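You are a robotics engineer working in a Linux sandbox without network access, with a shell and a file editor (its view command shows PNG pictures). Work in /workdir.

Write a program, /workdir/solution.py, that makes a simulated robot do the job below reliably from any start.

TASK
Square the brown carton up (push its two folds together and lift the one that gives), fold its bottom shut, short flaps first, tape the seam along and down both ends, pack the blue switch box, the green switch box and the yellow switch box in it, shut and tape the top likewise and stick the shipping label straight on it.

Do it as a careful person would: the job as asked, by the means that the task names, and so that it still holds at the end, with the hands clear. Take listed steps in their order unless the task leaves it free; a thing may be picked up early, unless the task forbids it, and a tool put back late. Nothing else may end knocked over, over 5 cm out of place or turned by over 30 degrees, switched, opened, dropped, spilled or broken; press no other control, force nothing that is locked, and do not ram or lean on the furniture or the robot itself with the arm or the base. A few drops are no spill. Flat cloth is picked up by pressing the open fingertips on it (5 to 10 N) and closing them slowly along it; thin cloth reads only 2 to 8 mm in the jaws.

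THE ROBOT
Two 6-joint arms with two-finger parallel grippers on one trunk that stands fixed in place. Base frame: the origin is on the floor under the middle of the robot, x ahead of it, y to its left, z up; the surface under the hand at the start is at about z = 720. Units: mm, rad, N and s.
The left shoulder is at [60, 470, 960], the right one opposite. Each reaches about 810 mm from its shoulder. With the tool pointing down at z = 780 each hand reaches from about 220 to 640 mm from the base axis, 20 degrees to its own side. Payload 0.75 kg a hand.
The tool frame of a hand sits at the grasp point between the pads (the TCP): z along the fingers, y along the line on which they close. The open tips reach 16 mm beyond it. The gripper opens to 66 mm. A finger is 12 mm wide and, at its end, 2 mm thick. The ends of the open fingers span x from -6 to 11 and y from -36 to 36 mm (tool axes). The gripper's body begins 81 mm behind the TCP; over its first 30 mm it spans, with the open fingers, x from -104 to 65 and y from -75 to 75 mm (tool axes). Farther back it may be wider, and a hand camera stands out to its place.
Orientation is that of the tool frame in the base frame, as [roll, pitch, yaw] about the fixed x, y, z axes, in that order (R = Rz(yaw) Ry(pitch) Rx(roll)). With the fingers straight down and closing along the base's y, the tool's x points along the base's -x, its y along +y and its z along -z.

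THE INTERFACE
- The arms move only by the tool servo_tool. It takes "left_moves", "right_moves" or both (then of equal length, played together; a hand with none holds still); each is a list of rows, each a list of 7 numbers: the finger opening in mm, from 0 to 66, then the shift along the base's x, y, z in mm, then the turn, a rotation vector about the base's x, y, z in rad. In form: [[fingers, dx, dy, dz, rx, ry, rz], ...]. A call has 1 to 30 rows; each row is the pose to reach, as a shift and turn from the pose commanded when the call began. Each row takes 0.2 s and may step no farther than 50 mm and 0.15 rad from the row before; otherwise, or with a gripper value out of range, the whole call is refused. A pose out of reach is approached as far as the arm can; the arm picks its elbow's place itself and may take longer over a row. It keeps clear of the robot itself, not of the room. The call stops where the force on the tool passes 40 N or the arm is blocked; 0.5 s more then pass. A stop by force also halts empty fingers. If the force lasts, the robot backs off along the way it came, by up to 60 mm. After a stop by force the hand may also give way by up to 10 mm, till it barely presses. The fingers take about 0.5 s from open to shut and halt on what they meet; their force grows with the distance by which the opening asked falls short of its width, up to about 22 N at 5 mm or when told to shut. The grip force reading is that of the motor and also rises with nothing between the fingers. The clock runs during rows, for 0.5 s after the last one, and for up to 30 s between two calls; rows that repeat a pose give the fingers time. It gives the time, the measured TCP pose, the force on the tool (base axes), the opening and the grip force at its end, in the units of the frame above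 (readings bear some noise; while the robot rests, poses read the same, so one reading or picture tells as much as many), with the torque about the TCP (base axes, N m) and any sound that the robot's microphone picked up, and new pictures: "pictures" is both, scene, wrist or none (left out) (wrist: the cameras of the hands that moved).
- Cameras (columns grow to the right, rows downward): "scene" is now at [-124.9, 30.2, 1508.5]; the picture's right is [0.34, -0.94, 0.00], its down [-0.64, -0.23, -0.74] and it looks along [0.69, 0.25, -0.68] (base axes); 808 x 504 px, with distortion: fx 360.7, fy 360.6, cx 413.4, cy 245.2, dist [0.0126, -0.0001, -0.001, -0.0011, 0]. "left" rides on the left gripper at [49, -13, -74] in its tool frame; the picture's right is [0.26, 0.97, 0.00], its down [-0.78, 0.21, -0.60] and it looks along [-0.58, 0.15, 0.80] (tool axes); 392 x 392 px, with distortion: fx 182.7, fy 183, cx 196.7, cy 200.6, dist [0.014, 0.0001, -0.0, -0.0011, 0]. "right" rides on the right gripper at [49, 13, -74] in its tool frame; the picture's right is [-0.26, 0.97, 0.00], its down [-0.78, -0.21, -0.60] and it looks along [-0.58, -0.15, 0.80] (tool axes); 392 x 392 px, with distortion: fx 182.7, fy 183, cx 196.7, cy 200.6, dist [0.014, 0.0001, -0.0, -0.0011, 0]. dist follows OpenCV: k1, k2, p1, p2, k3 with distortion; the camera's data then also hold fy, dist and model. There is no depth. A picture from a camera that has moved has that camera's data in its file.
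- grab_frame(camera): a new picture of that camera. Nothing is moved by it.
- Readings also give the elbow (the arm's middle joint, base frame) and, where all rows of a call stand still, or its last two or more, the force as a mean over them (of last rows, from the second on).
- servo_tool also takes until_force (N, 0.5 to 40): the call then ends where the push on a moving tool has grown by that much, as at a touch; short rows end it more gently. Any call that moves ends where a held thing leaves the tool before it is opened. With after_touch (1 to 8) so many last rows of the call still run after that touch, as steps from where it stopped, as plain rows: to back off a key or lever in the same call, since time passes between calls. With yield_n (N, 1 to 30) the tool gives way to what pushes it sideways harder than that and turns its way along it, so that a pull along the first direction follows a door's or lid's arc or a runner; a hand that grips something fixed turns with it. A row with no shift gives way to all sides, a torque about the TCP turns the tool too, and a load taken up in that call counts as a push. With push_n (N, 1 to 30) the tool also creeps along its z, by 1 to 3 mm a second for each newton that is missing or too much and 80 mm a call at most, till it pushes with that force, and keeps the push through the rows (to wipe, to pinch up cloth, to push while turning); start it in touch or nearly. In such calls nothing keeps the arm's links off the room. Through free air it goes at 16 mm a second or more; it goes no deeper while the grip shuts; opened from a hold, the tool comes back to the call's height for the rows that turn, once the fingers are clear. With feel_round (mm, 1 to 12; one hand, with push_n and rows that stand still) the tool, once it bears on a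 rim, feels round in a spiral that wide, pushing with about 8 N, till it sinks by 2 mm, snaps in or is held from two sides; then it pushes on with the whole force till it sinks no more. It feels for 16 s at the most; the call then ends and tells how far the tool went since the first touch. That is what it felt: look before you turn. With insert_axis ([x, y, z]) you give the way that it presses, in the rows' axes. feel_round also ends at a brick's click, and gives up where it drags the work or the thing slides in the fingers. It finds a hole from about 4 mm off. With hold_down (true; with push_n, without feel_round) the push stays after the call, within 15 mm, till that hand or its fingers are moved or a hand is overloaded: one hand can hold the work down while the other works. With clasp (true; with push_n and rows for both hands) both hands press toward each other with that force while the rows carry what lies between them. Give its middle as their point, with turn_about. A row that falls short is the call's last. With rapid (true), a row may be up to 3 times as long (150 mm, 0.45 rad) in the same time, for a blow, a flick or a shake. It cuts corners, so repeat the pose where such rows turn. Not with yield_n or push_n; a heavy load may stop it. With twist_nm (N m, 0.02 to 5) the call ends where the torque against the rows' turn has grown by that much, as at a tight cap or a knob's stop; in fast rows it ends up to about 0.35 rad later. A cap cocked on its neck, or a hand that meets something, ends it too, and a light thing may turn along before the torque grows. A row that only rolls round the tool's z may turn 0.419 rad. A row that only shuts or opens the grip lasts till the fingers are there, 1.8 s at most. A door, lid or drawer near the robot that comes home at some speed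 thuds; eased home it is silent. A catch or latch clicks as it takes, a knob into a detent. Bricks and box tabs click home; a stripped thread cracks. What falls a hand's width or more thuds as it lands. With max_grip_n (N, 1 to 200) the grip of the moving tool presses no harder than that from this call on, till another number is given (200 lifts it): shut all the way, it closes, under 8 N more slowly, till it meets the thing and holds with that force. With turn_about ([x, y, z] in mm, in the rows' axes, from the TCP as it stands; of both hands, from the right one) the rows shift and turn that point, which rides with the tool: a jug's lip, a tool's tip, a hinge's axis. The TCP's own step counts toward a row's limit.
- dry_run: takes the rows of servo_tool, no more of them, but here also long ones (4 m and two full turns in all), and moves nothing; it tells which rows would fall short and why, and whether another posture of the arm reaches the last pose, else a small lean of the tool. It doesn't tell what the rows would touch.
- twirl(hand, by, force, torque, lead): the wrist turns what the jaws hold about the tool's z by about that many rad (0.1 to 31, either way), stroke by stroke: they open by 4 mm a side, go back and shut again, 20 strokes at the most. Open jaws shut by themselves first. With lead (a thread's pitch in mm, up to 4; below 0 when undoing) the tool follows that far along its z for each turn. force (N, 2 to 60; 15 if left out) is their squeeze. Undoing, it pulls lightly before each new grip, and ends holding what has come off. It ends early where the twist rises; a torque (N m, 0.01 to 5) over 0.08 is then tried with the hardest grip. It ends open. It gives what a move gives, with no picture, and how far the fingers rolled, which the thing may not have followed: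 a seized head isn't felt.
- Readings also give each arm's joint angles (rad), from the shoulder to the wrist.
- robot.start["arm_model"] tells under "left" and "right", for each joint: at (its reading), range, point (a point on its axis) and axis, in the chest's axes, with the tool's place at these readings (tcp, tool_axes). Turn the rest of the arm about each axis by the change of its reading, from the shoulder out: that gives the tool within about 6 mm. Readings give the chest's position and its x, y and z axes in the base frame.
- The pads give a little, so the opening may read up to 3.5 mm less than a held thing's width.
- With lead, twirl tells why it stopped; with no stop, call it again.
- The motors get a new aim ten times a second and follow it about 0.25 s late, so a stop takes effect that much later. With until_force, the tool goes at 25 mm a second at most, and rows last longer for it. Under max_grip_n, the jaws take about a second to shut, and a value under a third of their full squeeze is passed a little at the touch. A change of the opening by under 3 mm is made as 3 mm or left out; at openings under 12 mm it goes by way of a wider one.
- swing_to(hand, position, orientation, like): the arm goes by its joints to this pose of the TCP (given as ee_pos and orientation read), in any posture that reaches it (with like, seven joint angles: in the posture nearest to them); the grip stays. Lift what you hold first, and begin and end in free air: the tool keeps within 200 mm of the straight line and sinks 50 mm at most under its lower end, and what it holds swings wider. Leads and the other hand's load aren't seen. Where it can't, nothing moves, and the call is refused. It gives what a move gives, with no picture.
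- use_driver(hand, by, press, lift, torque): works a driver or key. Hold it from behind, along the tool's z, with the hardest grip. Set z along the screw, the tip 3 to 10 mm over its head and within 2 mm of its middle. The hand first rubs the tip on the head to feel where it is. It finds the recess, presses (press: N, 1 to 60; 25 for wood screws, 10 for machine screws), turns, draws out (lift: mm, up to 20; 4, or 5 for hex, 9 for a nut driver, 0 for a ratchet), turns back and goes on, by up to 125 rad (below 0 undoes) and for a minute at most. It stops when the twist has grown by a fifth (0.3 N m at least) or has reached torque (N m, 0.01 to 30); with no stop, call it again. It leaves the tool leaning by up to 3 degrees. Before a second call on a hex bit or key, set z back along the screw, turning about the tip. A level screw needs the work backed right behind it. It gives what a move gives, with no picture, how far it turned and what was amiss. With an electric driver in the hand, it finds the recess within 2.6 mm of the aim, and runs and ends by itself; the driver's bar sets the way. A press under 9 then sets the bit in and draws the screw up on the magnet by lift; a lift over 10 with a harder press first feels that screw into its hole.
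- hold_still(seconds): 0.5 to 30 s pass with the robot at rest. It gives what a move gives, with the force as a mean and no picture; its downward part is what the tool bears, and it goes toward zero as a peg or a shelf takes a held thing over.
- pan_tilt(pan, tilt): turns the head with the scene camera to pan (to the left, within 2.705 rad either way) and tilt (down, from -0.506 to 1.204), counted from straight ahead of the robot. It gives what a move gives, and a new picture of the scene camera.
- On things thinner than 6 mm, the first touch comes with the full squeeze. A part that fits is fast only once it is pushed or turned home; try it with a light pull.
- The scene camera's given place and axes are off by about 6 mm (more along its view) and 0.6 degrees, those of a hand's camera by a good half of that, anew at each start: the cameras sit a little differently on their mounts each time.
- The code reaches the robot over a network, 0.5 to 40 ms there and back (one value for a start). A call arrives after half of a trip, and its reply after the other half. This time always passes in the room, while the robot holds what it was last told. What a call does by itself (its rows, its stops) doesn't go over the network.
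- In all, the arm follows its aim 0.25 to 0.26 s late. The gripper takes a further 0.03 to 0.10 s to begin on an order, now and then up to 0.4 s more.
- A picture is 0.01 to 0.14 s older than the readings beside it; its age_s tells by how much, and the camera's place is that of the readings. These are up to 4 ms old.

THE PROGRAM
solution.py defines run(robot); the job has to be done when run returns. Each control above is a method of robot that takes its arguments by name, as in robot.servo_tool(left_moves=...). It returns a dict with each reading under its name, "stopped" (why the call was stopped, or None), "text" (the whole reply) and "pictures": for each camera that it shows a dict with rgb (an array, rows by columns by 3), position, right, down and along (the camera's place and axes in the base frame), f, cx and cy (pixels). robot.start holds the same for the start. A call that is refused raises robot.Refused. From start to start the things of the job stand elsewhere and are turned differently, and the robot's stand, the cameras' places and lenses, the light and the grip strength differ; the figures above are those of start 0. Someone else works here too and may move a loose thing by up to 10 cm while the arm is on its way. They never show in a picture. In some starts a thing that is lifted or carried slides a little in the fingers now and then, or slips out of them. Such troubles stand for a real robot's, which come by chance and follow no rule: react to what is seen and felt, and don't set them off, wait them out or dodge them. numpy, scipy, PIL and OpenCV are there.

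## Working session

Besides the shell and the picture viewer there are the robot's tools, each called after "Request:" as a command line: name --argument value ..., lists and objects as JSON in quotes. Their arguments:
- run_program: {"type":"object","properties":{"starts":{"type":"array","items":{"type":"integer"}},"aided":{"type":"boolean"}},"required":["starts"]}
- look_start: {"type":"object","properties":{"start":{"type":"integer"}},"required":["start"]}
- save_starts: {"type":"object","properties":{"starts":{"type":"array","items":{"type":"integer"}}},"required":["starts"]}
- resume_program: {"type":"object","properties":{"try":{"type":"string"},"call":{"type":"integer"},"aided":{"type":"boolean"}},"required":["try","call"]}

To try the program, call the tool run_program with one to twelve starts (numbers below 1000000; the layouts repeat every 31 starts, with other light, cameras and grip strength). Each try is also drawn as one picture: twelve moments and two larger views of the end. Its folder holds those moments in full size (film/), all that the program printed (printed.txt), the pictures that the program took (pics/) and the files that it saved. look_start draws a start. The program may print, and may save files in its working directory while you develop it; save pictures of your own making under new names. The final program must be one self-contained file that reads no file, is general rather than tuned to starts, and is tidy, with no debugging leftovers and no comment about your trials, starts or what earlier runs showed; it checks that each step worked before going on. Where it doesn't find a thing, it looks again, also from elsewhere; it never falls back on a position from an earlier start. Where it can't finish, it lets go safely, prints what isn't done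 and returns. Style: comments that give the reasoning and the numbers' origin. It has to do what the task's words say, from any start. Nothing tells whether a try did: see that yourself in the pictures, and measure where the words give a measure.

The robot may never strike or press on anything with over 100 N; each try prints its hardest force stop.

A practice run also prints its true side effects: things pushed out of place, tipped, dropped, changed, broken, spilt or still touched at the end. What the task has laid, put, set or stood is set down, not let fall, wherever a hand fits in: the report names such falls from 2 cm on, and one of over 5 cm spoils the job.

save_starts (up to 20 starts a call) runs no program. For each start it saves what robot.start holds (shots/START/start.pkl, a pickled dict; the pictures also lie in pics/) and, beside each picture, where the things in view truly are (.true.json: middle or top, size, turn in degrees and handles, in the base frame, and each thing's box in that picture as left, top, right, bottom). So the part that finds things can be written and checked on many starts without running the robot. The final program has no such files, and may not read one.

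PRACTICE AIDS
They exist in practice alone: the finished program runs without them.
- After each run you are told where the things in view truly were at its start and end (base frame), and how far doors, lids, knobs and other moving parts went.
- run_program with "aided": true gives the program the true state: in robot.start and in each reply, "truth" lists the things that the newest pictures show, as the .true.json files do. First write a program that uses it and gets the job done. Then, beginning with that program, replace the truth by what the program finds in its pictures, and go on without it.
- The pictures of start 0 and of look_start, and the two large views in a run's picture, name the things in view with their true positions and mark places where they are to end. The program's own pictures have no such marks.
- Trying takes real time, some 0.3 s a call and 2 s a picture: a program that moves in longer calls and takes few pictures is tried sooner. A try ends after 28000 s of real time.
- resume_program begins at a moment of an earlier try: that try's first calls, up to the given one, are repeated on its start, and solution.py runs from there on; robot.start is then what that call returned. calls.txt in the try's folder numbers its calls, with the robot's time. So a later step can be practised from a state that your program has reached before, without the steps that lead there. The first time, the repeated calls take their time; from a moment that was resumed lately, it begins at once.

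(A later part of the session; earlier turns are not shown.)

```bash
cd /workdir; ls; wc -l src/* dev/*.py; cat src/a_geom.py src/b_arm.py
```

```text
build.py
dev
go.sh
mont.py
pics
runs
shots
show.sh
solution.py
src
start0
summ.py
v
   140 src/a_geom.py
   193 src/b_arm.py
   189 src/c_vision.py
    63 src/d_things.py
    78 src/e_find.py
    87 src/f_survey.py
    83 dev/bot.py
    42 dev/cam.py
    32 dev/dry.py
    95 dev/fit.py
    14 dev/gun.py
    96 dev/harness.py
    56 dev/kin.py
   760 dev/lib.py
    40 dev/load.py
    21 dev/off.py
    18 dev/plot.py
    10 dev/s1.py
    18 dev/s10.py
    16 dev/s11.py
    23 dev/s12.py
    29 dev/s13.py
    16 dev/s14.py
     7 dev/s15.py
    30 dev/s16.py
    14 dev/s17.py
    16 dev/s18.py
     8 dev/s19.py
    22 dev/s2.py
    23 dev/s20.py
     4 dev/s21.py
     9 dev/s3.py
    12 dev/s4.py
    19 dev/s5.py
    21 dev/s6.py
    13 dev/s7.py
    16 dev/s8.py
    15 dev/s9.py
    17 dev/study.py
    27 dev/study2.py
    35 dev/study3.py
    13 dev/study4.py
    17 dev/study5.py
    20 dev/t_cal.py
    33 dev/t_cal2.py
     8 dev/t_find.py
    29 dev/t_give.py
     3 dev/t_give2.py
    57 dev/t_views.py
    13 dev/truth0.py
  2620 total
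import cv2
import numpy as np
from scipy.spatial.transform import Rotation

cv2.setNumThreads(1)

# ----------------------------------------------------------------------------------------------
# Geometry.  Millimetres, radians and newtons in the base frame; a pose is (point, rotation).
# ----------------------------------------------------------------------------------------------
X, Y, Z = np.eye(3)
DEG = np.pi / 180
BENCH = 720.0                      # height of the bench top


def vec(*values):
    return np.array(values, float)


def norm(v):
    return float(np.linalg.norm(v))


def unit(v):
    return np.asarray(v, float) / norm(v)


def wrap(angle, period=2 * np.pi):
    return (angle + period / 2) % period - period / 2


def rot_x(a):
    c, s = np.cos(a), np.sin(a)
    return np.array([[1, 0, 0], [0, c, -s], [0, s, c]])


def rot_y(a):
    c, s = np.cos(a), np.sin(a)
    return np.array([[c, 0, s], [0, 1, 0], [-s, 0, c]])


def rot_z(a):
    c, s = np.cos(a), np.sin(a)
    return np.array([[c, -s, 0], [s, c, 0], [0, 0, 1]])


def from_rotvec(v):
    return cv2.Rodrigues(np.asarray(v, float))[0]


def to_rotvec(R):
    return Rotation.from_matrix(R).as_rotvec()


def from_rpy(rpy):
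    return rot_z(rpy[2]) @ rot_y(rpy[1]) @ rot_x(rpy[0])


def heading(v):
    return float(np.arctan2(v[1], v[0]))


def level(angle):
    """The level unit vector with this heading."""
    return vec(np.cos(angle), np.sin(angle), 0)


def compose(a, b):
    return a[0] + a[1] @ b[0], a[1] @ b[1]


def invert(a):
    return -a[1].T @ a[0], a[1].T


# ----------------------------------------------------------------------------------------------
# The arms.  Link lengths and joint ranges are those of robot.start["arm_model"].
# ----------------------------------------------------------------------------------------------
SIDE = {"left": 1, "right": -1}
UPPER_ARM, FOREARM, HAND = vec(59.55, 0, 300), 300.0, 199.7
JOINT_LOW = vec(-3.054, -1.815, 0.035, -3.054, -1.833, -3.054)
JOINT_HIGH = vec(3.054, 1.222, 3.107, 3.054, 2.199, 3.054)
TOOL_IN_LINK = np.array([[0, 0, 1.0], [0, 1, 0], [-1, 0, 0]])
TIP = vec(2.5, 0, 16)              # middle of the shut fingers' ends, tool frame


def aim(azimuth, dip, roll=0.0):
    """Tool rotation, from degrees: the fingers point to azimuth and dip below the level; without
    roll they close level and the hand's camera hangs underneath."""
    return rot_z(azimuth * DEG) @ rot_y(dip * DEG) @ rot_x(roll * DEG) @ TOOL_IN_LINK


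def shoulder(side):
    return vec(60, 470 * SIDE[side], 960)


def chain(side, q):
    """TCP, tool rotation, and a point on and the direction of each joint's axis."""
    s, base = -SIDE[side], shoulder(side)
    waist = rot_z(s * q[0])
    upper = waist @ rot_y(q[1])
    fore = upper @ rot_y(q[2] - np.pi / 2)
    rolled = fore @ rot_x(s * q[3])
    hand = rolled @ rot_y(q[4])
    elbow = base + upper @ UPPER_ARM
    wrist = elbow + fore[:, 0] * FOREARM
    points = np.array([base, base, elbow, wrist, wrist, wrist])
    axes = np.array([s * Z, waist[:, 1], waist[:, 1], s * fore[:, 0], rolled[:, 1], s * hand[:, 0]])
    return wrist + hand[:, 0] * HAND, hand @ rot_x(s * q[5]) @ TOOL_IN_LINK, points, axes


def forward(side, q):
    return chain(side, q)[:2]


def inverse(side, p, R, near=None):
    """Elbow-up joint angles for a pose, in the wrist posture nearest to `near`; None out of reach."""
    s, upper = -SIDE[side], norm(UPPER_ARM)
    w = p - R[:, 2] * HAND - shoulder(side)
    d = norm(w)
    if not 30 < d < upper + FOREARM - 0.01:
        return None
    kink = np.arctan2(UPPER_ARM[0], UPPER_ARM[2])
    lift = np.arctan2(np.hypot(w[0], w[1]), w[2]) - kink \
        - np.arccos((upper ** 2 + d ** 2 - FOREARM ** 2) / (2 * upper * d))
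    bend = np.pi + kink - np.arccos((upper ** 2 + FOREARM ** 2 - d ** 2) / (2 * upper * FOREARM))
    M = (rot_z(heading(w)) @ rot_y(lift + bend - np.pi / 2)).T @ R @ TOOL_IN_LINK.T
    twist, roll = s * np.arctan2(M[1, 0], -M[2, 0]), s * np.arctan2(M[0, 1], M[0, 2])
    pitch = np.arccos(np.clip(M[0, 0], -1, 1))
    q = vec(s * heading(w), lift, bend, twist, pitch, roll)
    return q if near is None else min(q, flipped(q), key=lambda c: np.abs(c - near).sum())


def flipped(q):
    """The other wrist posture for the same pose."""
    return vec(*q[:3], wrap(q[3] + np.pi), -q[4], wrap(q[5] + np.pi))


def joint_room(q):
    """How far the joints are from their nearest end; below 0 if the pose cannot be taken."""
    return -1.0 if q is None else float(np.minimum(q - JOINT_LOW, JOINT_HIGH - q).min())
# The joints are springs with dry friction.  Both were measured from commanded against read
# angles in free air; the link masses (kg) are those that explain the sag.
GIVE = vec(11.5, 5.0, 4.2, 12.0, 7.0, 12.0) * 1e-3     # rad for each N m
STICK = vec(1.5, 3.5, 7.0, 3.5, 3.5, 3.0) * 1e-3       # rad by which a moving joint trails
STICK_PER_NM = vec(0, 2.9, 0, 0, 0, 0) * 1e-3
OPEN = 66.0


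class Failed(Exception):
    """A step did not work and cannot be put right."""


class Arm:
    """One arm, in true coordinates: the readings' errors are constant joint offsets, which the
    survey finds, and sag and friction are added to each command beforehand."""

    def __init__(self, rig, side):
        self.rig, self.side = rig, side
        self.offset = np.zeros(6)          # true joint angles less those read
        self.mount = np.zeros(6)           # true camera place less the given one, tool frame
        self.goal = self.read()            # true joint angles last aimed at
        self.sent = forward(side, self.goal)   # the pose that the controller holds
        self.sense = np.zeros(6)           # which way each joint last moved, -1 to 1
        self.opening = OPEN
        self.point = TIP                   # where the tool pushes, tool frame
        self.load = None                   # (kg, centre in the tool frame) of a held thing

    def read(self):
        return np.delete(np.array(self.rig.reading[self.side + "_joint angles"], float), 2)

    @property
    def pose(self):
        return forward(self.side, self.read() + self.offset)

    @property
    def target(self):
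        return forward(self.side, self.goal)

    @property
    def tip(self):
        p, R = self.pose
        return p + R @ TIP

    @property
    def force(self):
        return np.array(self.rig.reading[self.side + "_ft_force"], float)

    @property
    def width(self):
        return float(self.rig.reading[self.side + "_grip_width"])

    def command(self, q, sense, push):
        """The pose to ask for so that the joints come to q and the tool pushes with `push`."""
        p, R, points, axes = chain(self.side, q)
        weights = [(0.25, 0.3 * points[1] + 0.7 * points[2], 2), (0.33, 0.4 * points[2] + 0.6 * points[3], 3),
                   (0.48, points[3] + R @ vec(-10, 0, 90), 6)]
        if self.load:
            weights.append((self.load[0], p + R @ self.load[1], 6))
        torque = np.zeros(6)
        for kg, centre, joints in weights:
            torque[:joints] += (np.cross(centre - points, -9.81 * kg * Z) * axes).sum(1)[:joints] / 1000
        pushing = (np.cross(p + R @ self.point - points, push) * axes).sum(1) / 1000
        lead = (STICK + STICK_PER_NM * np.abs(torque)) * sense + GIVE * (pushing - torque)
        return forward(self.side, np.clip(q - self.offset + lead, JOINT_LOW + 0.003, JOINT_HIGH - 0.003))

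    def solve(self, p, R, near=None):
        q = inverse(self.side, np.asarray(p, float), R, self.goal if near is None else near)
        if q is None or joint_room(q - self.offset) < 0:
            raise Failed(f"the {self.side} hand cannot reach {np.round(p)}")
        return q

    def plan(self, poses):
        """Joint angles for the first pose, in the wrist posture from which all of them can be
        followed with the most room to spare, and that room."""
        first = inverse(self.side, *poses[0][:2])
        if first is None:
            return None, -1.0
        options = []
        for start in (first, flipped(first)):
            q, room = start, joint_room(start - self.offset)
            for (p, R, *_), (p2, R2, *_) in zip(poses, poses[1:]):
                turn = to_rotvec(R2 @ R.T)
                count = 1 + int(max(norm(p2 - p) / 15, norm(turn) / 0.06))
                for k in np.arange(1, count + 1) / count:
                    q, before = inverse(self.side, p + (p2 - p) * k, from_rotvec(turn * k) @ R, q), q
                    if q is None:
                        return None, -1.0
                    room = min(room, joint_room(q - self.offset), 0.9 - np.abs(q - before).max())
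            options.append((min(room, 0.25) - 0.002 * np.abs(start - self.goal).sum(), start, room))
        return max(options, key=lambda option: option[0])[1:]


class Rig:
    """The robot: both arms, played together, and the cameras."""

    def __init__(self, robot):
        self.robot, self.reading = robot, robot.start
        self.left, self.right = Arm(self, "left"), Arm(self, "right")
        self.arms = (self.left, self.right)
        self.head = np.zeros(6)            # true place of the scene camera less the given one

    def call(self, name, **arguments):
        reply = getattr(self.robot, name)(**arguments)
        if "left_joint angles" in reply:
            self.reading = reply
        return reply

    def play(self, rows, push=None, rest=0, **options):
        """Play rows of (joint angles, opening), as many for each arm.  False if the robot stopped."""
        plans = {}
        for arm, steps in rows.items():
            force = np.zeros(3) if push is None else np.asarray(push.get(arm, np.zeros(3)), float)
            q_before, sense, plans[arm] = arm.goal, arm.sense, []
            for q, opening in list(steps) + [steps[-1]] * rest:
                sense = np.clip(sense + (q - q_before) / 0.002, -1, 1)
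                plans[arm].append((q, opening, sense, arm.command(q, sense, force)))
                q_before = q
        plans = self._within_step_limits(plans)
        count = len(next(iter(plans.values())))
        for first in range(0, count, 30):
            moves = {arm.side + "_moves": [
                [float(opening), *map(float, p - arm.sent[0]), *map(float, to_rotvec(R @ arm.sent[1].T))]
                for _, opening, _, (p, R) in plan[first:first + 30]] for arm, plan in plans.items()}
            stopped = self.call("servo_tool", **moves, **options)["stopped"]
            for arm, plan in plans.items():
                arm.goal, arm.opening, arm.sense, arm.sent = plan[first:first + 30][-1]
                if stopped:
                    arm.goal, arm.sent = arm.read() + arm.offset, forward(arm.side, arm.read())
                    arm.sense = np.zeros(6)
            if stopped:
                return False
        return True

    @staticmethod
    def _within_step_limits(plans):
        """Split any row that the added corrections made longer than servo_tool allows."""
        result = {arm: [] for arm in plans}
        before = {arm: arm.sent for arm in plans}
        for row in zip(*plans.values()):
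            steps = {arm: (entry[3][0] - before[arm][0], to_rotvec(entry[3][1] @ before[arm][1].T))
                     for arm, entry in zip(plans, row)}
            parts = 1 + int(max(max(norm(d) / 48, norm(v) / 0.14) for d, v in steps.values()))
            for arm, entry in zip(plans, row):
                (p, R), (d, v) = before[arm], steps[arm]
                result[arm] += [(*entry[:3], (p + d * k / parts, from_rotvec(v * k / parts) @ R))
                                for k in range(1, parts + 1)]
                before[arm] = entry[3]
        return result

    def move(self, paths, speed=150.0, **options):
        """Straight lines through poses, or (point, rotation, opening), as many for each arm."""
        rows = {arm: [] for arm in paths}
        now = {arm: (*arm.target, arm.opening, arm.goal) for arm in paths}
        for stage in zip(*paths.values()):
            legs = {arm: (np.asarray(to[0], float) - now[arm][0], to_rotvec(to[1] @ now[arm][1].T))
                    for arm, to in zip(paths, stage)}
            # A row lasts 0.2 s; a turn counts as the way of a point 250 mm from its axis.
            count = max(1, *(int(np.ceil(max(norm(d), 250 * norm(v)) / (0.2 * speed) - 0.01))
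                             for d, v in legs.values()))
            for arm, to in zip(paths, stage):
                (p, R, opening, q), (d, v) = now[arm], legs[arm]
                opening = to[2] if len(to) > 2 else opening
                for k in range(1, count + 1):
                    q = arm.solve(p + d * k / count, from_rotvec(v * k / count) @ R, q)
                    rows[arm].append((q, opening))
                now[arm] = (p + d, to[1], opening, q)
        return self.play(rows, **options)

    def swing(self, goals, **options):
        """Go by the joints to these angles: the way for large changes of posture."""
        count = 1
        for arm, q in goals.items():
            way = [forward(arm.side, arm.goal + (q - arm.goal) * k / 8) for k in range(9)]
            count = max(count, *(int(np.ceil(8 * max(norm(b[0] - a[0]) / 42, norm(to_rotvec(b[1] @ a[1].T)) / 0.13)))
                                 for a, b in zip(way, way[1:])), int(np.abs(q - arm.goal).max() / 0.15))
        return self.play({arm: [(arm.goal + (q - arm.goal) * k / count, arm.opening) for k in range(1, count + 1)]
                          for arm, q in goals.items()}, **options)

    def grip(self, arm, opening, **options):
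        return self.play({arm: [(arm.goal, opening)]}, **options)

    def resync(self, arm):
        """servo_tool's rows count from a pose that it does not tell; swing_to sets that pose."""
        p, R = arm.command(arm.goal, arm.sense, np.zeros(3))
        self.call("swing_to", hand=arm.side, position=[float(v) for v in p],
                  orientation=[float(v) for v in Rotation.from_matrix(R).as_euler("xyz")],
                  like=[float(v) for v in np.insert(arm.goal - arm.offset, 2, 0)])
        arm.sent = (p, R)

    def look(self, name="scene"):
        """A new picture, with its camera where it truly is."""
        picture = self.call("grab_frame", camera=name)["pictures"][name]
        return Camera(picture, self, name)
```

```bash
cd /workdir; cat src/c_vision.py src/d_things.py
```

```text
# ----------------------------------------------------------------------------------------------
# Seeing.  Things are sets of blocks of known size; their outlines are fitted to colour edges.
# ----------------------------------------------------------------------------------------------
# Colour as (log R/G, log G/B), which shading hardly changes, and its spread over lights and cameras.
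HUES = {"carton": ((0.22, 0.37), 0.13), "blue": ((-0.62, -0.68), 0.38), "green": ((-0.95, 0.62), 0.42),
        "yellow": ((0.22, 1.3), 0.5), "red": ((1.0, 0.12), 0.38), "roll": ((0.42, 0.72), 0.2)}


class Camera:
    """A picture and where it was taken from."""

    def __init__(self, picture, rig, name):
        self.name, self.rgb, self.maps = name, picture["rgb"], {}
        self.focal, self.centre = vec(picture["f"], picture["fy"]), vec(picture["cx"], picture["cy"])
        self.lens = np.array(picture["dist"], float)
        u, _, v = np.linalg.svd(np.column_stack([picture["right"], picture["down"], picture["along"]]))
        self.given = (np.array(picture["position"], float), u @ v)
        if name == "scene":
            self.place(rig.head)
        else:
            arm = getattr(rig, name)
            self.joints = arm.read()
            self.in_tool = compose(invert(forward(name, self.joints)), self.given)
            self.place(arm.mount, arm.offset)

    def place(self, error, offset=None):
        """Put the camera where these errors of its mount and of the arm's joints have it."""
        p, R = self.given if offset is None else self.in_tool
        self.p, self.R = p + error[:3], from_rotvec(error[3:]) @ R
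        if offset is not None:
            self.p, self.R = compose(forward(self.name, self.joints + offset), (self.p, self.R))
        return self

    def _distort(self, xy):
        x, y, (k1, k2, p1, p2, k3) = xy[..., 0], xy[..., 1], self.lens
        r2 = np.minimum(x * x + y * y, 9)
        gain = 1 + r2 * (k1 + r2 * (k2 + r2 * k3))
        return np.stack([x * gain + 2 * p1 * x * y + p2 * (r2 + 2 * x * x),
                         y * gain + 2 * p2 * x * y + p1 * (r2 + 2 * y * y)], -1)

    def project(self, points):
        local = (np.asarray(points, float) - self.p) @ self.R
        return self._distort(local[..., :2] / np.maximum(local[..., 2:], 1e-3)) * self.focal + self.centre

    def rays(self, pixels):
        wanted = (np.asarray(pixels, float) - self.centre) / self.focal
        xy = wanted
        for _ in range(4):
            xy = xy + wanted - self._distort(xy)
        return np.concatenate([xy, np.ones_like(xy[..., :1])], -1) @ self.R.T

    def shows(self, pixels, rim=3):
        size = vec(*self.rgb.shape[1::-1])
        return ((pixels >= rim) & (pixels <= size - 1 - rim)).all(-1)

    def map(self, name):
        """Brightness ("light"), or how like a named colour each pixel is, from 0 to 1."""
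        if name not in self.maps:
            if name == "light":
                result = self.rgb.max(2)
            elif name == "hue":
                logs = np.log(cv2.GaussianBlur(self.rgb.astype(np.float32), (0, 0), 0.6) + 8)
                result = logs[..., :2] - logs[..., 1:]
            else:
                hue, spread = HUES[name]
                away = self.map("hue") - np.float32(hue)
                if name == "yellow":           # only too little blue sets it apart from brown
                    away = np.dstack([2.5 * away[..., 0], np.minimum(away[..., 1], 0)])
                result = np.clip(1.2 - np.linalg.norm(away, axis=-1) / (2 * spread), 0, 1)
            self.maps[name] = result.astype(np.float32)
        return self.maps[name]

    def sample(self, name, pixels):
        pixels = np.clip(pixels, -10, 2000).astype(np.float32)
        flat = pixels.ndim == 2
        values = cv2.remap(self.map(name), pixels[None] if flat else pixels, None, cv2.INTER_LINEAR)
        return values[0] if flat else values

    def at(self, name, points):
        return self.sample(name, self.project(points))


class Shape:
    """Blocks of one colour: centres, and axes as columns that are half a side long."""

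    def __init__(self, colour, centres, axes):
        self.colour, self.centres, self.axes = colour, np.array(centres, float), np.array(axes, float)

    def posed(self, pose):
        return Shape(self.colour, pose[0] + self.centres @ pose[1].T, pose[1] @ self.axes)

    def points(self, block, local):
        return self.centres[block] + np.einsum("nij,nj->ni", self.axes[block], local)

    def depth(self, origin, rays):
        """How far along each ray the shape is met; infinite where it is missed."""
        back = np.linalg.inv(self.axes)
        start = np.einsum("nij,nj->ni", back, origin - self.centres)
        way = np.einsum("nij,mj->mni", back, rays)
        way = np.where(np.abs(way) < 1e-12, 1e-12, way)
        a, b = (-1 - start) / way, (1 - start) / way
        enter, leave = np.minimum(a, b).max(-1), np.maximum(a, b).min(-1)
        return np.where((enter < leave) & (enter > 0), enter, np.inf).min(1)

    def outline(self, camera, spacing=8.0):
        """Points of the outline in the picture: their block, place in it, pixel and outward normal."""
        blocks, places, tangents = [], [], []
        eyes = np.linalg.solve(self.axes, (camera.p - self.centres)[..., None])[..., 0]
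        for n, eye in enumerate(eyes):
            for k, i, j in ((0, 1, 2), (1, 2, 0), (2, 0, 1)):
                half = norm(self.axes[n][:, k])
                count = int(2 * half / spacing)
                for si, sj in ((1, 1), (1, -1), (-1, 1), (-1, -1)):
                    if count and (si * eye[i] > 1) != (sj * eye[j] > 1):
                        local = np.empty((count, 3))
                        local[:, k], local[:, i], local[:, j] = (np.arange(count) + 0.5) / count * 2 - 1, si, sj
                        blocks += [n] * count
                        places.append(local)
                        tangents.append(np.tile(self.axes[n][:, k] / half, (count, 1)))
        blocks, places = np.array(blocks), np.vstack(places)
        points = self.points(blocks, places)
        pixels = camera.project(points)
        normals = (camera.project(points + np.vstack(tangents)) - pixels)[:, ::-1] * (1, -1)
        inward = camera.project(points + 0.01 * (self.centres[blocks] - points)) - pixels
        normals *= (-np.sign((inward * normals).sum(1)) / (np.linalg.norm(normals, axis=1) + 1e-9))[:, None]
        keep = ((points - camera.p) @ camera.R[:, 2] > 20) & camera.shows(pixels)
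        for out in (0.15, 2.5):            # an edge with more of the shape just beyond it shows no contrast
            keep[keep] = np.isinf(self.depth(camera.p, camera.rays(pixels[keep] + out * normals[keep])))
        return blocks[keep], places[keep], pixels[keep], normals[keep]


def block(colour, size, centre=(0, 0, 0)):
    return Shape(colour, [centre], [np.diag(size) / 2])


def find_edges(camera, colour, pixels, normals, reach):
    """Along each normal, where the colour ends.  Ends against black are the arms in the way."""
    steps = np.arange(-reach - 3, reach + 3.01, 0.5)
    line = pixels[:, None] + normals[:, None] * steps[None, :, None]
    light, shown = camera.sample("light", line), camera.shows(line, 0)
    kernel = np.float32([[0.4, 0.6, 0.8, 1, 1, 1, 0, -1, -1, -1, -0.8, -0.6, -0.4]]) / 4.8
    drop = cv2.filter2D(camera.sample(colour, line), -1, kernel)[:, 6:-6]
    drop = drop * shown[:, 12:] * shown[:, :-12]
    if colour != "dark":
        drop = drop * (light[:, 12:] > np.maximum(0.5 * light[:, :-12], 45))
    steps = steps[6:-6]
    best = np.argmax(drop * (1 - 0.4 * (steps / reach) ** 2), 1)
    inner, row = np.clip(best, 1, len(steps) - 2), np.arange(len(best))
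    a, b, c = drop[row, inner - 1], drop[row, inner], drop[row, inner + 1]
    fine = np.clip(0.5 * (a - c) / np.minimum(a - 2 * b + c, -1e-6), -1, 1)
    return steps[inner] + 0.5 * fine, (b > 0.25) & (best == inner) & (a > 0) & (c > 0)


class Fit:
    """Adjusts numbers till the outlines of scene(numbers), a list of (camera, shape), lie on the
    pictures' edges.  `spread` is how far each number may well be from `prior`."""

    def __init__(self, scene, start, spread, reaches=(16, 10, 6, 4, 3), prior=None, spacing=8.0):
        x, spread = np.array(start, float), np.array(spread, float)
        prior = x.copy() if prior is None else np.array(prior, float)
        for reach in reaches:
            matches, self.expected = [], 0
            for camera, shape in scene(x):
                blocks, places, pixels, normals = shape.outline(camera, spacing)
                if len(pixels):
                    self.expected += len(pixels)
                    away, found = find_edges(camera, shape.colour, pixels, normals, reach)
                    pixels = pixels + normals * away[:, None]
                    blocks, places, pixels, normals = blocks[found], places[found], pixels[found], normals[found]
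                matches.append((blocks, places, pixels, normals))

            def misses(numbers):
                return np.concatenate([((camera.project(shape.points(b, local)) - pixels) * normals).sum(1)
                                       for (camera, shape), (b, local, pixels, normals) in zip(scene(numbers), matches)])

            miss = misses(x)
            slope = np.stack([(misses(x + step * 1e-3) - miss) * 1e3 for step in np.diag(spread)], 1)
            scale, change = max(reach / 5, 0.6), np.zeros(len(x))
            for round_ in range(8):        # false matches fade out by their weights
                weight = (1 + ((miss + slope @ change) / (scale * (3 if round_ < 2 else 1.5))) ** 2) ** -2 / (2 * scale) ** 2
                normal = slope.T @ (slope * weight[:, None]) + np.eye(len(x))
                change = -np.linalg.solve(normal, slope.T @ (weight * miss) + (x - prior) / spread)
            x = x + change * spread
        self.x, self.matches = x, matches
        self.doubt = np.sqrt(np.diag(np.linalg.inv(normal))) * spread
        self.misses = miss + slope @ change
        self.hits = int((np.abs(self.misses) < 1.2).sum())
        self.share = self.hits / max(self.expected, 1)
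        scene(x)
# ----------------------------------------------------------------------------------------------
# The things of the job, with the sizes measured on them.
# ----------------------------------------------------------------------------------------------
# Carton frame: origin in the middle of the front wall (the long wall that lies on the bench at
# first), x along it toward the right wall, y toward the top, z toward the back wall.
LENGTH, WIDTH, HEIGHT, FLAP, CARD = 220.0, 160.0, 102.0, 80.0, 3.5
FLAT = 2 * DEG                     # corner angle of the folded carton; squared it is 90 degrees
FRONT, LEFT, BACK, RIGHT = range(4)
BOX = vec(115, 52, 46)
BOXES = ("blue", "green", "yellow")


def carton_walls(corner):
    """Middle, direction, inward normal, half length and half height of each wall.  The short
    flaps are creased 4 mm lower than the long ones, which close over them."""
    along, inward = vec(np.cos(corner), 0, np.sin(corner)), vec(np.sin(corner), 0, -np.cos(corner))
    layer = (Z - inward) * CARD / 2 * np.cos(corner)
    return [(np.zeros(3), X, Z, LENGTH / 2, HEIGHT / 2),
            (-LENGTH / 2 * X + WIDTH / 2 * along + layer, along, inward, WIDTH / 2, HEIGHT / 2 - 4),
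            (WIDTH * along + layer, X, -Z, LENGTH / 2, HEIGHT / 2),
            (LENGTH / 2 * X + WIDTH / 2 * along, along, -inward, WIDTH / 2, HEIGHT / 2 - 4)]


def carton_shape(corner, flaps=np.zeros(8)):
    """Flap angles count inward from in line with the wall: the bottom's four, then the top's."""
    walls = carton_walls(corner)
    centres = [middle for middle, *_ in walls]
    axes = [np.column_stack([along * half, Y * high, inward * CARD / 2]) for _, along, inward, half, high in walls]
    for n, angle in enumerate(flaps):
        (middle, along, inward, half, high), end = walls[n % 4], Y * (1 if n > 3 else -1)
        out, face = end * np.cos(angle) + inward * np.sin(angle), inward * np.cos(angle) - end * np.sin(angle)
        centres.append(middle + end * high + out * FLAP / 2)
        axes.append(np.column_stack([along * (half - 3), out * FLAP / 2, face * CARD / 2]))
    return Shape("carton", centres, axes)


def on_bench(place, height=0.0):
    """The pose of (x, y, heading) at this height over the bench."""
    return vec(place[0], place[1], BENCH + height), rot_z(place[2])


def flat_shape(place):
    return FLAT_SHAPE.posed(on_bench(place, CARD / 2))


def box_shape(colour, place, lift=0.0):
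    return block(colour, BOX).posed(on_bench(place, BOX[2] / 2 + lift))


FLAT_SHAPE = carton_shape(FLAT)


def drum(colour, radius, height, centre, sides=16):
    """An upright cylinder, as blocks that make up a polygon."""
    half = np.diag([radius * 0.99, radius * np.tan(np.pi / sides), height / 2])
    return Shape(colour, [centre] * (sides // 2), [rot_z(2 * np.pi * k / sides) @ half for k in range(sides // 2)])


# Tape gun frame: origin on the roll's axis, in the plane of the side that it lies on; x from the
# handle toward the roller, z along the roll's axis.
HANDLE = block("red", (127, 19.5, 28), (-122.5, -27.4, 27.5))
GUN = (HANDLE, drum("red", 37.4, 0.5, (0, 0, 53)), drum("roll", 52, 49, (0, 0, 28.5)))
ROLLER, ROLLER_RADIUS = vec(106, -59, 28), 12.0
```

```bash
cd /workdir; cat src/e_find.py src/f_survey.py dev/harness.py build.py go.sh show.sh
```

```text
# ----------------------------------------------------------------------------------------------
# Finding things anywhere on the bench: templates are slid over a view from straight above.
# ----------------------------------------------------------------------------------------------
AREA = ((120.0, 820.0), (-860.0, 560.0))       # x and y of all the bench that a hand can reach


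def from_above(camera, name, height, cell):
    xs, ys = (np.arange(*span, cell) for span in AREA)
    return camera.at(name, np.stack([*np.meshgrid(xs, ys, indexing="ij"), np.full((len(xs), len(ys)), height)], -1))


def search(layers, template, radius, cell, angles):
    """Best (x, y, heading) and score.  template(u, v) gives a weight for each layer."""
    half = int(radius / cell)
    dx, dy = np.meshgrid(*[np.arange(-half, half + 1) * cell] * 2, indexing="ij")
    best = (-np.inf, None)
    for angle in angles:
        c, s = np.cos(angle), np.sin(angle)
        total = sum(cv2.filter2D(layer, -1, weights.astype(np.float32), borderType=cv2.BORDER_CONSTANT)
                    for layer, weights in zip(layers, template(c * dx + s * dy, c * dy - s * dx)))
        i, j = np.unravel_index(np.argmax(total), total.shape)
        if total[i, j] > best[0]:
            best = (float(total[i, j]), vec(AREA[0][0] + i * cell, AREA[1][0] + j * cell, angle))
    return best[1], best[0]


def rectangle(u, v, length, width):
    return ((np.abs(u) < length / 2) & (np.abs(v) < width / 2)).astype(float)


def mean_of(mask):
    return mask / max(mask.sum(), 1)


def find_flat_carton(camera):
    """(x, y, heading) of the folded carton, or None."""
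    cell, length, width = 5.0, LENGTH + WIDTH, HEIGHT + 2 * FLAP
    brown = from_above(camera, "carton", BENCH + 10, cell)
    # Black is the robot in front of the bench, and speaks neither for nor against.
    vote = (2 * np.clip(1.3 * brown, 0, 1) - 1) * (from_above(camera, "light", BENCH + 10, cell) > 85)

    def template(u, v):
        inside = rectangle(u, v, length, width)
        return [(2 * inside - rectangle(u, v, length + 40, width + 40)) / inside.sum()]

    middle, score = search([vote.astype(np.float32)], template, 265, cell, np.arange(0, 180, 3) * DEG)
    if score < 0.5:
        return None
    fits = []
    for angle in (middle[2], middle[2] - np.pi):
        start = vec(*(middle[:2] - WIDTH / 2 * level(angle)[:2]), angle)
        place = Fit(lambda x: [(camera, flat_shape(x))], start, (10, 10, 0.05), (8, 5, 3)).x
        # The dark slots between the flaps lie off the middle, and tell one end from the other.
        p, R = on_bench(place, 12)
        ys = np.r_[-125:-55:4, 55:125:4]
        light = camera.at("light", p + np.array([[(x, y, 0) for y in ys] for x in np.arange(34.0, 67)]) @ R.T).mean(1)
        fits.append((light.min() / np.median(light), place))
    return min(fits, key=lambda f: f[0])[1]


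def find_box(camera, colour):
    """(x, y, heading) of a switch box on the bench, or None: a coloured top with a pale label."""
    cell, top = 3.0, BENCH + BOX[2]
    coloured = from_above(camera, colour, top, cell)
    light = from_above(camera, "light", top, cell)
    pale = (np.linalg.norm(from_above(camera, "hue", top, cell) - 0.05, axis=-1) < 0.3) & (light > 90)

    def template(u, v):
        face, label = rectangle(u, v, BOX[0], BOX[1]), rectangle(u, v, 80, 40)
        ends = face * (np.abs(u) > 42)
        round_ = rectangle(u, v, BOX[0] + 40, BOX[1] + 40) - rectangle(u, v, BOX[0] + 8, BOX[1] + 8)
        return [mean_of(ends) + 0.4 * mean_of(face - label - ends > 0) - 0.6 * mean_of(label) - 0.8 * mean_of(round_),
                0.3 * mean_of(label) - 0.3 * mean_of(ends)]

    place, score = search([coloured, pale.astype(np.float32)], template, 95, cell, np.arange(0, 180, 6) * DEG)
    if score < 0.45:
        return None
    return Fit(lambda x: [(camera, box_shape(colour, x))], place, (6, 6, 0.08), (4, 3, 3), spacing=5).x
# ----------------------------------------------------------------------------------------------
# The survey.  The hands are up to 6 degrees and 2 cm from where they read, so each first looks at
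# the carton and the boxes from all sides; the errors are those that make all pictures agree.
# ----------------------------------------------------------------------------------------------
PARKED = vec(-0.35, -0.45, 1.95, 0, 1.45, 0)       # drawn back and turned out, off the head's view
HEAD = {"pan": -0.15, "tilt": 0.9}                 # shows all of the bench that the hands reach
# Azimuth from the shoulder's, dip, roll and distance: a set in which no two errors look alike.
VIEWS = ((-50, 50, -80, 440), (50, 70, 80, 340), (-25, 90, 80, 340), (50, 110, 80, 340),
         (25, 110, 0, 260), (-50, 110, -80, 340), (50, 70, 40, 440), (-25, 70, -80, 340))
VIEW_SPOT = {"left": vec(400, 70, BENCH), "right": vec(410, -170, BENCH)}
CAMERA_AT, CAMERA_ALONG = vec(49, 0, -74), vec(-0.58, 0, 0.81)
ARM_SPREAD = np.r_[vec(1.5, 0.7, 0.7, 2.5, 1.5, 2.5) * DEG, [3.5] * 3, [0.3 * DEG] * 3]
HEAD_SPREAD = np.r_[[6.0] * 3, [0.5 * DEG] * 3]


def park(rig, *arms):
    rig.swing({arm: PARKED for arm in arms or rig.arms})


def viewing(spot, R, distance):
    """The pose with this rotation whose camera looks at the spot."""
    return spot - R @ (CAMERA_AT + distance * CAMERA_ALONG), R


def find_parts(camera):
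    places = {colour: find_box(camera, colour) for colour in BOXES}
    places["carton"] = find_flat_carton(camera)
    return {name: place for name, place in places.items() if place is not None}


def part_shape(name, place):
    return flat_shape(place) if name == "carton" else box_shape(name, place)


def take_views(rig, arm):
    spot, s, views = VIEW_SPOT[arm.side], SIDE[arm.side], []
    for azimuth, dip, roll, distance in VIEWS:
        R = aim(heading(spot - shoulder(arm.side)) / DEG + s * azimuth, dip, s * roll)
        rig.swing({arm: inverse(arm.side, *viewing(spot, R, distance))}, rest=1)
        views.append(rig.look(arm.side))
    park(rig, arm)
    return views


def calibrate(rig, scene, views, places):
    """Fit the cameras' and joints' errors together with the places of the things."""
    errors = {}
    for side, cameras in views.items():
        shapes = [part_shape(*item) for item in places.items()]
        errors[side] = Fit(lambda x: [(camera.place(x[6:], x[:6]), shape) for camera in cameras for shape in shapes],
                           np.zeros(12), ARM_SPREAD, (40, 28, 20, 14, 10), spacing=14).x

    def everything(x):
        cameras = [scene.place(x[:6])] + [camera.place(x[at + 6:at + 12], x[at:at + 6])
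                                          for side, at in (("left", 6), ("right", 18)) for camera in views[side]]
        shapes = [part_shape(name, place) for name, place in zip(places, x[30:].reshape(-1, 3))]
        return [(camera, shape) for camera in cameras for shape in shapes]

    seen = np.concatenate(list(places.values()))
    fit = Fit(everything, np.r_[np.zeros(6), errors["left"], errors["right"], seen],
              np.r_[HEAD_SPREAD, ARM_SPREAD, ARM_SPREAD, [30, 30, 0.1] * len(places)],
              (12, 8, 6, 4, 3), prior=np.r_[np.zeros(30), seen])
    rig.head = fit.x[:6]
    for arm, error in zip(rig.arms, (fit.x[6:18], fit.x[18:30])):
        arm.goal = arm.goal - arm.offset + error[:6]
        arm.offset, arm.mount = error[:6], error[6:]
    return fit, dict(zip(places, fit.x[30:].reshape(-1, 3)))


def survey(rig):
    for arm in rig.arms:
        rig.resync(arm)
    park(rig)
    rig.call("pan_tilt", **HEAD)
    after = find_parts(rig.look())
    for _ in range(3):
        before, views = after, {arm.side: take_views(rig, arm) for arm in rig.arms}
        scene = rig.look()
        after = find_parts(scene)
        # Only what lay still all the while is of use.
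        still = {name: place for name, place in after.items()
                 if name in before and norm(place[:2] - before[name][:2]) < 3}
        if "carton" in still:
            fit, places = calibrate(rig, scene, views, still)
            if fit.share > 0.4:
                return fit, places
    raise Failed("the hands' cameras could not be matched with the head's")
import pickle as _pk, glob as _glob, os as _os, time as _time, traceback as _tb
np.set_printoptions(suppress=True,precision=1,linewidth=220)
def say(*a):
    with open('log.txt','a') as f: print(*a,file=f)
class DevRig(Rig):
    def __init__(s,robot):
        super().__init__(robot); s.n=0; s.mem={}; s.truth={}; s.pend=None; s.t0=_time.time()
        s.note(robot.start)
        if RESUME:
            f=sorted(_glob.glob(f'/workdir/runs/{RESUME[0].rstrip("/")}/state_{RESUME[1]:03d}.pkl'))[0]
            arms,s.head,s.mem=_pk.load(open(f,'rb')); s.n=RESUME[1]
            for a,d in zip(s.arms,arms): a.__dict__.update(d)
    def note(s,r):
        for t in r.get('truth') or []: s.truth[t['name'].replace('brown carton','c').replace(' switch box','')]=dict(t,n=s.n)
    def state(s): return ([{k:v for k,v in a.__dict__.items() if k!='rig'} for a in s.arms],s.head,s.mem)
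    def save(s): _pk.dump(s.state(),open(f'state_{s.n:03d}.pkl','wb'))
    def call(s,name,**kw):
        s.save(); r=super().call(name,**kw); s.n+=1; s.last=r['text'] if name=='servo_tool' else getattr(s,'last',''); s.note(r); s.reply=r
        rec={k:v for k,v in r.items() if k not in('pictures',)}; rec.update(n=s.n,what=name,reading={k:v for k,v in s.reading.items() if k not in('pictures','text','truth','arm_model')})
        rec['cams']={c:{k:v for k,v in p.items() if k!='rgb'} for c,p in (r.get('pictures') or {}).items()}
        for c,p in (r.get('pictures') or {}).items(): cv2.imwrite(f'c{s.n:03d}_{c}.png',p['rgb'][:,:,::-1])
        with open('log.pkl','ab') as f: _pk.dump(rec,f)
        for l in r['text'].split('\n'):
            if 'sound' in l or 'heard' in l or 'short' in l or 'left the' in l: say('   !',l[:200])
        return r
    def play(s,rows,*a,**kw):
        ok=super().play(rows,*a,**kw)
        line=f"#{s.n} "
        for arm in sorted(rows,key=lambda a:a.side):
            p,R=arm.pose; t,T=arm.target
            f=lambda v:' '.join('%.0f'%x for x in v)
            line+=f"{arm.side[0].upper()} {f(arm.tip)} e {f(p-t)} a {f(to_rotvec(R@T.T)/DEG)} F {f(arm.force)} w{arm.width:.0f} | "
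        say(line,(s.reply['stopped'] or '')[:90])
        s.save(); return ok
    def T(s,*names,fresh=True):
        o=[]
        for k,t in sorted(s.truth.items()):
            if (not names or any(k==n or (n[-1]=='*' and n[:-1] in k) for n in names)) and (not fresh or t['n']==s.n):
                if 'now' in t: o.append(f"{''.join(w[:2] for w in k.split()[1:3])}={t['now']:.0f}")
                else: o.append(f"{k}{[int(v) for v in t.get('centre',t.get('top'))]} yaw{t['yaw']:.0f} tilt{t.get('tilt')}")
        say(f'   T#{s.n}',' '.join(o))
    def snap(s,*cams):
        out=[s.look(c) for c in cams or ('scene',)]; return out[0]
def overlay(name,camera,shapes,fit=None,sc=2):
    im=cv2.resize(np.ascontiguousarray(camera.rgb[:,:,::-1]),None,fx=sc,fy=sc,interpolation=cv2.INTER_CUBIC)
    for sh in shapes:
        for u in sh.outline(camera,3)[2]: cv2.circle(im,tuple(int(v) for v in np.round((u+.5)*sc-.5)),0,(255,0,255),-1)
    if name: cv2.imwrite(name,im)
    return im
def run(robot):
    rig=DevRig(robot)
    try: main(rig)
    except Exception:
        say('\n'.join(l for l in _tb.format_exc().split('\n')[3:] if l[:4]!='    '))
    rig.save(); say('real time',round(_time.time()-rig.t0),'cpu',round(_time.process_time()))
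def tcp(tip,R,*o): return (np.asarray(tip,float)-R@TIP,R,*o)
def ang(rig,cam='scene'):
    c=rig.look(cam); rig.T('c','c *'); return c
def goto(rig,goals):
    rig.swing({a:a.solve(*g[:2]) for a,g in goals.items()})
def brief(rig,cam='scene'):
    c=rig.look(cam); t=rig.truth; f=lambda k:('%.0f'%t[k]['now'] if k in t and t[k]['n']==rig.n else '?')
    w=[t[k]['now'] if 'back' not in k else 180-t[k]['now'] for k in ('c left wall','c right wall','c back wall') if k in t and t[k]['n']==rig.n]
    b=t.get('c'); 
    say(f'   T#{rig.n} wall',w[:1],'bottom FLBR',*[f(f'c {s} bottom flap') for s in('front','left','back','right')],'top',*[f(f'c {s} top flap') for s in('front','left','back','right')],
        (b['centre'],b['yaw'],b['tilt']) if b and b['n']==rig.n else '')
    rig.wall=w[0] if w else None
    return c
def tpose(rig,shift=(4,1,0)):
    """true pose of the carton from the truth list (needs a picture just before)"""
    t=rig.truth; P=[];Q=[]; f=lambda k:k in t and t[k]['n']==rig.n
    w=[t[k]['now'] if 'back' not in k else 180-t[k]['now'] for k in ('c left wall','c right wall','c back wall') if f(k)]
    w=w[0]*DEG if w else np.pi/2; names=('front','left','back','right')
    fl=[t[f'c {s} {e} flap']['now']*DEG if f(f'c {s} {e} flap') else 0 for e in('bottom','top') for s in names]
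    sh=carton_shape(w,fl)
    for k,c in zip(['c']+[f'c {s} wall' for s in names[1:]]+[f'c {s} {e} flap' for e in('bottom','top') for s in names],sh.centres):
        if f(k): P.append(c);Q.append(t[k]['centre'])
    P,Q=np.array(P),np.array(Q); R=Rotation.align_vectors(Q-Q.mean(0),P-P.mean(0))[0].as_matrix()
    return (Q.mean(0)-R@P.mean(0)+shift,R),w,fl
def gun_truth(rig,cam='scene'):
    rig.look(cam); t=rig.truth.get('red tape gun')
    say(f'   G#{rig.n}',{k:v for k,v in t.items() if k not in('name','box')} if t else None); return t
def P_(rig,*hs): return {a:[h[a] for h in hs] for a in hs[0]}
def qs(goals): say('   q',*[f"{a.side[0]}{np.round(inverse(a.side,*g[:2],a.goal),2).tolist() if inverse(a.side,*g[:2],a.goal) is not None else None}" for a,g in goals.items()])

def begin(rig,paths):
    """swing to the first pose of each path, in a posture that suits the whole path"""
    g={}
    for a,p in paths.items():
        q,room=a.plan(p); say('   plan',a.side,None if q is None else np.round(q,2).tolist(),round(room,2))
        if room<0: raise Failed('no posture')
        g[a]=q
    if any(np.abs(q-a.goal)[3:].max()>2 for a,q in g.items()):
        away={a:(a.goal*vec(0,0,0,1,1,1)+vec(0.0,-0.4,1.5,0,0,0)) for a,q in g.items() if np.abs(q-a.goal)[3:].max()>2}
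        rig.swing(away); rig.swing({a:np.r_[v[:3],g[a][3:]] for a,v in away.items()})
    rig.swing(g)
#!/usr/bin/env python3
"""build.py [script.py [resume_try call]] : library + dev harness + script -> solution.py ; 'final' -> library only"""
import sys,glob
lib='\n\n'.join(open(f).read().rstrip('\n')+'\n' for f in sorted(glob.glob('/workdir/src/*.py')))
open('/workdir/dev/lib.py','w').write(lib)
if len(sys.argv)>1:
    if sys.argv[1]=='final': out=lib
    else:
        res=repr((sys.argv[2],int(sys.argv[3]))) if len(sys.argv)>3 else 'None'
        out=lib+'\n\nRESUME='+res+'\n'+open('/workdir/dev/harness.py').read()+'\n\n'+open(sys.argv[1]).read().replace('#GUN',open('/workdir/dev/gun.py').read())
    compile(out,'solution.py','exec'); open('/workdir/solution.py','w').write(out)
#!/bin/bash
cd /workdir; python3 build.py "$@" && python3 dev/dry.py
#!/bin/bash
# show.sh RUN [cols scale crop] : log + montage of scene pictures
d=$(ls -d /workdir/runs/$1* | head -1); cut -c1-${W:-175} $d/log.txt | tail -${N:-60}
python3 /workdir/mont.py /workdir/v/a.png ${2:-4} ${3:-1} $(ls $d/c*_scene.png | tail -${M:-12} | sed "s/\$/:${4:-180,100,620,400}/")
```

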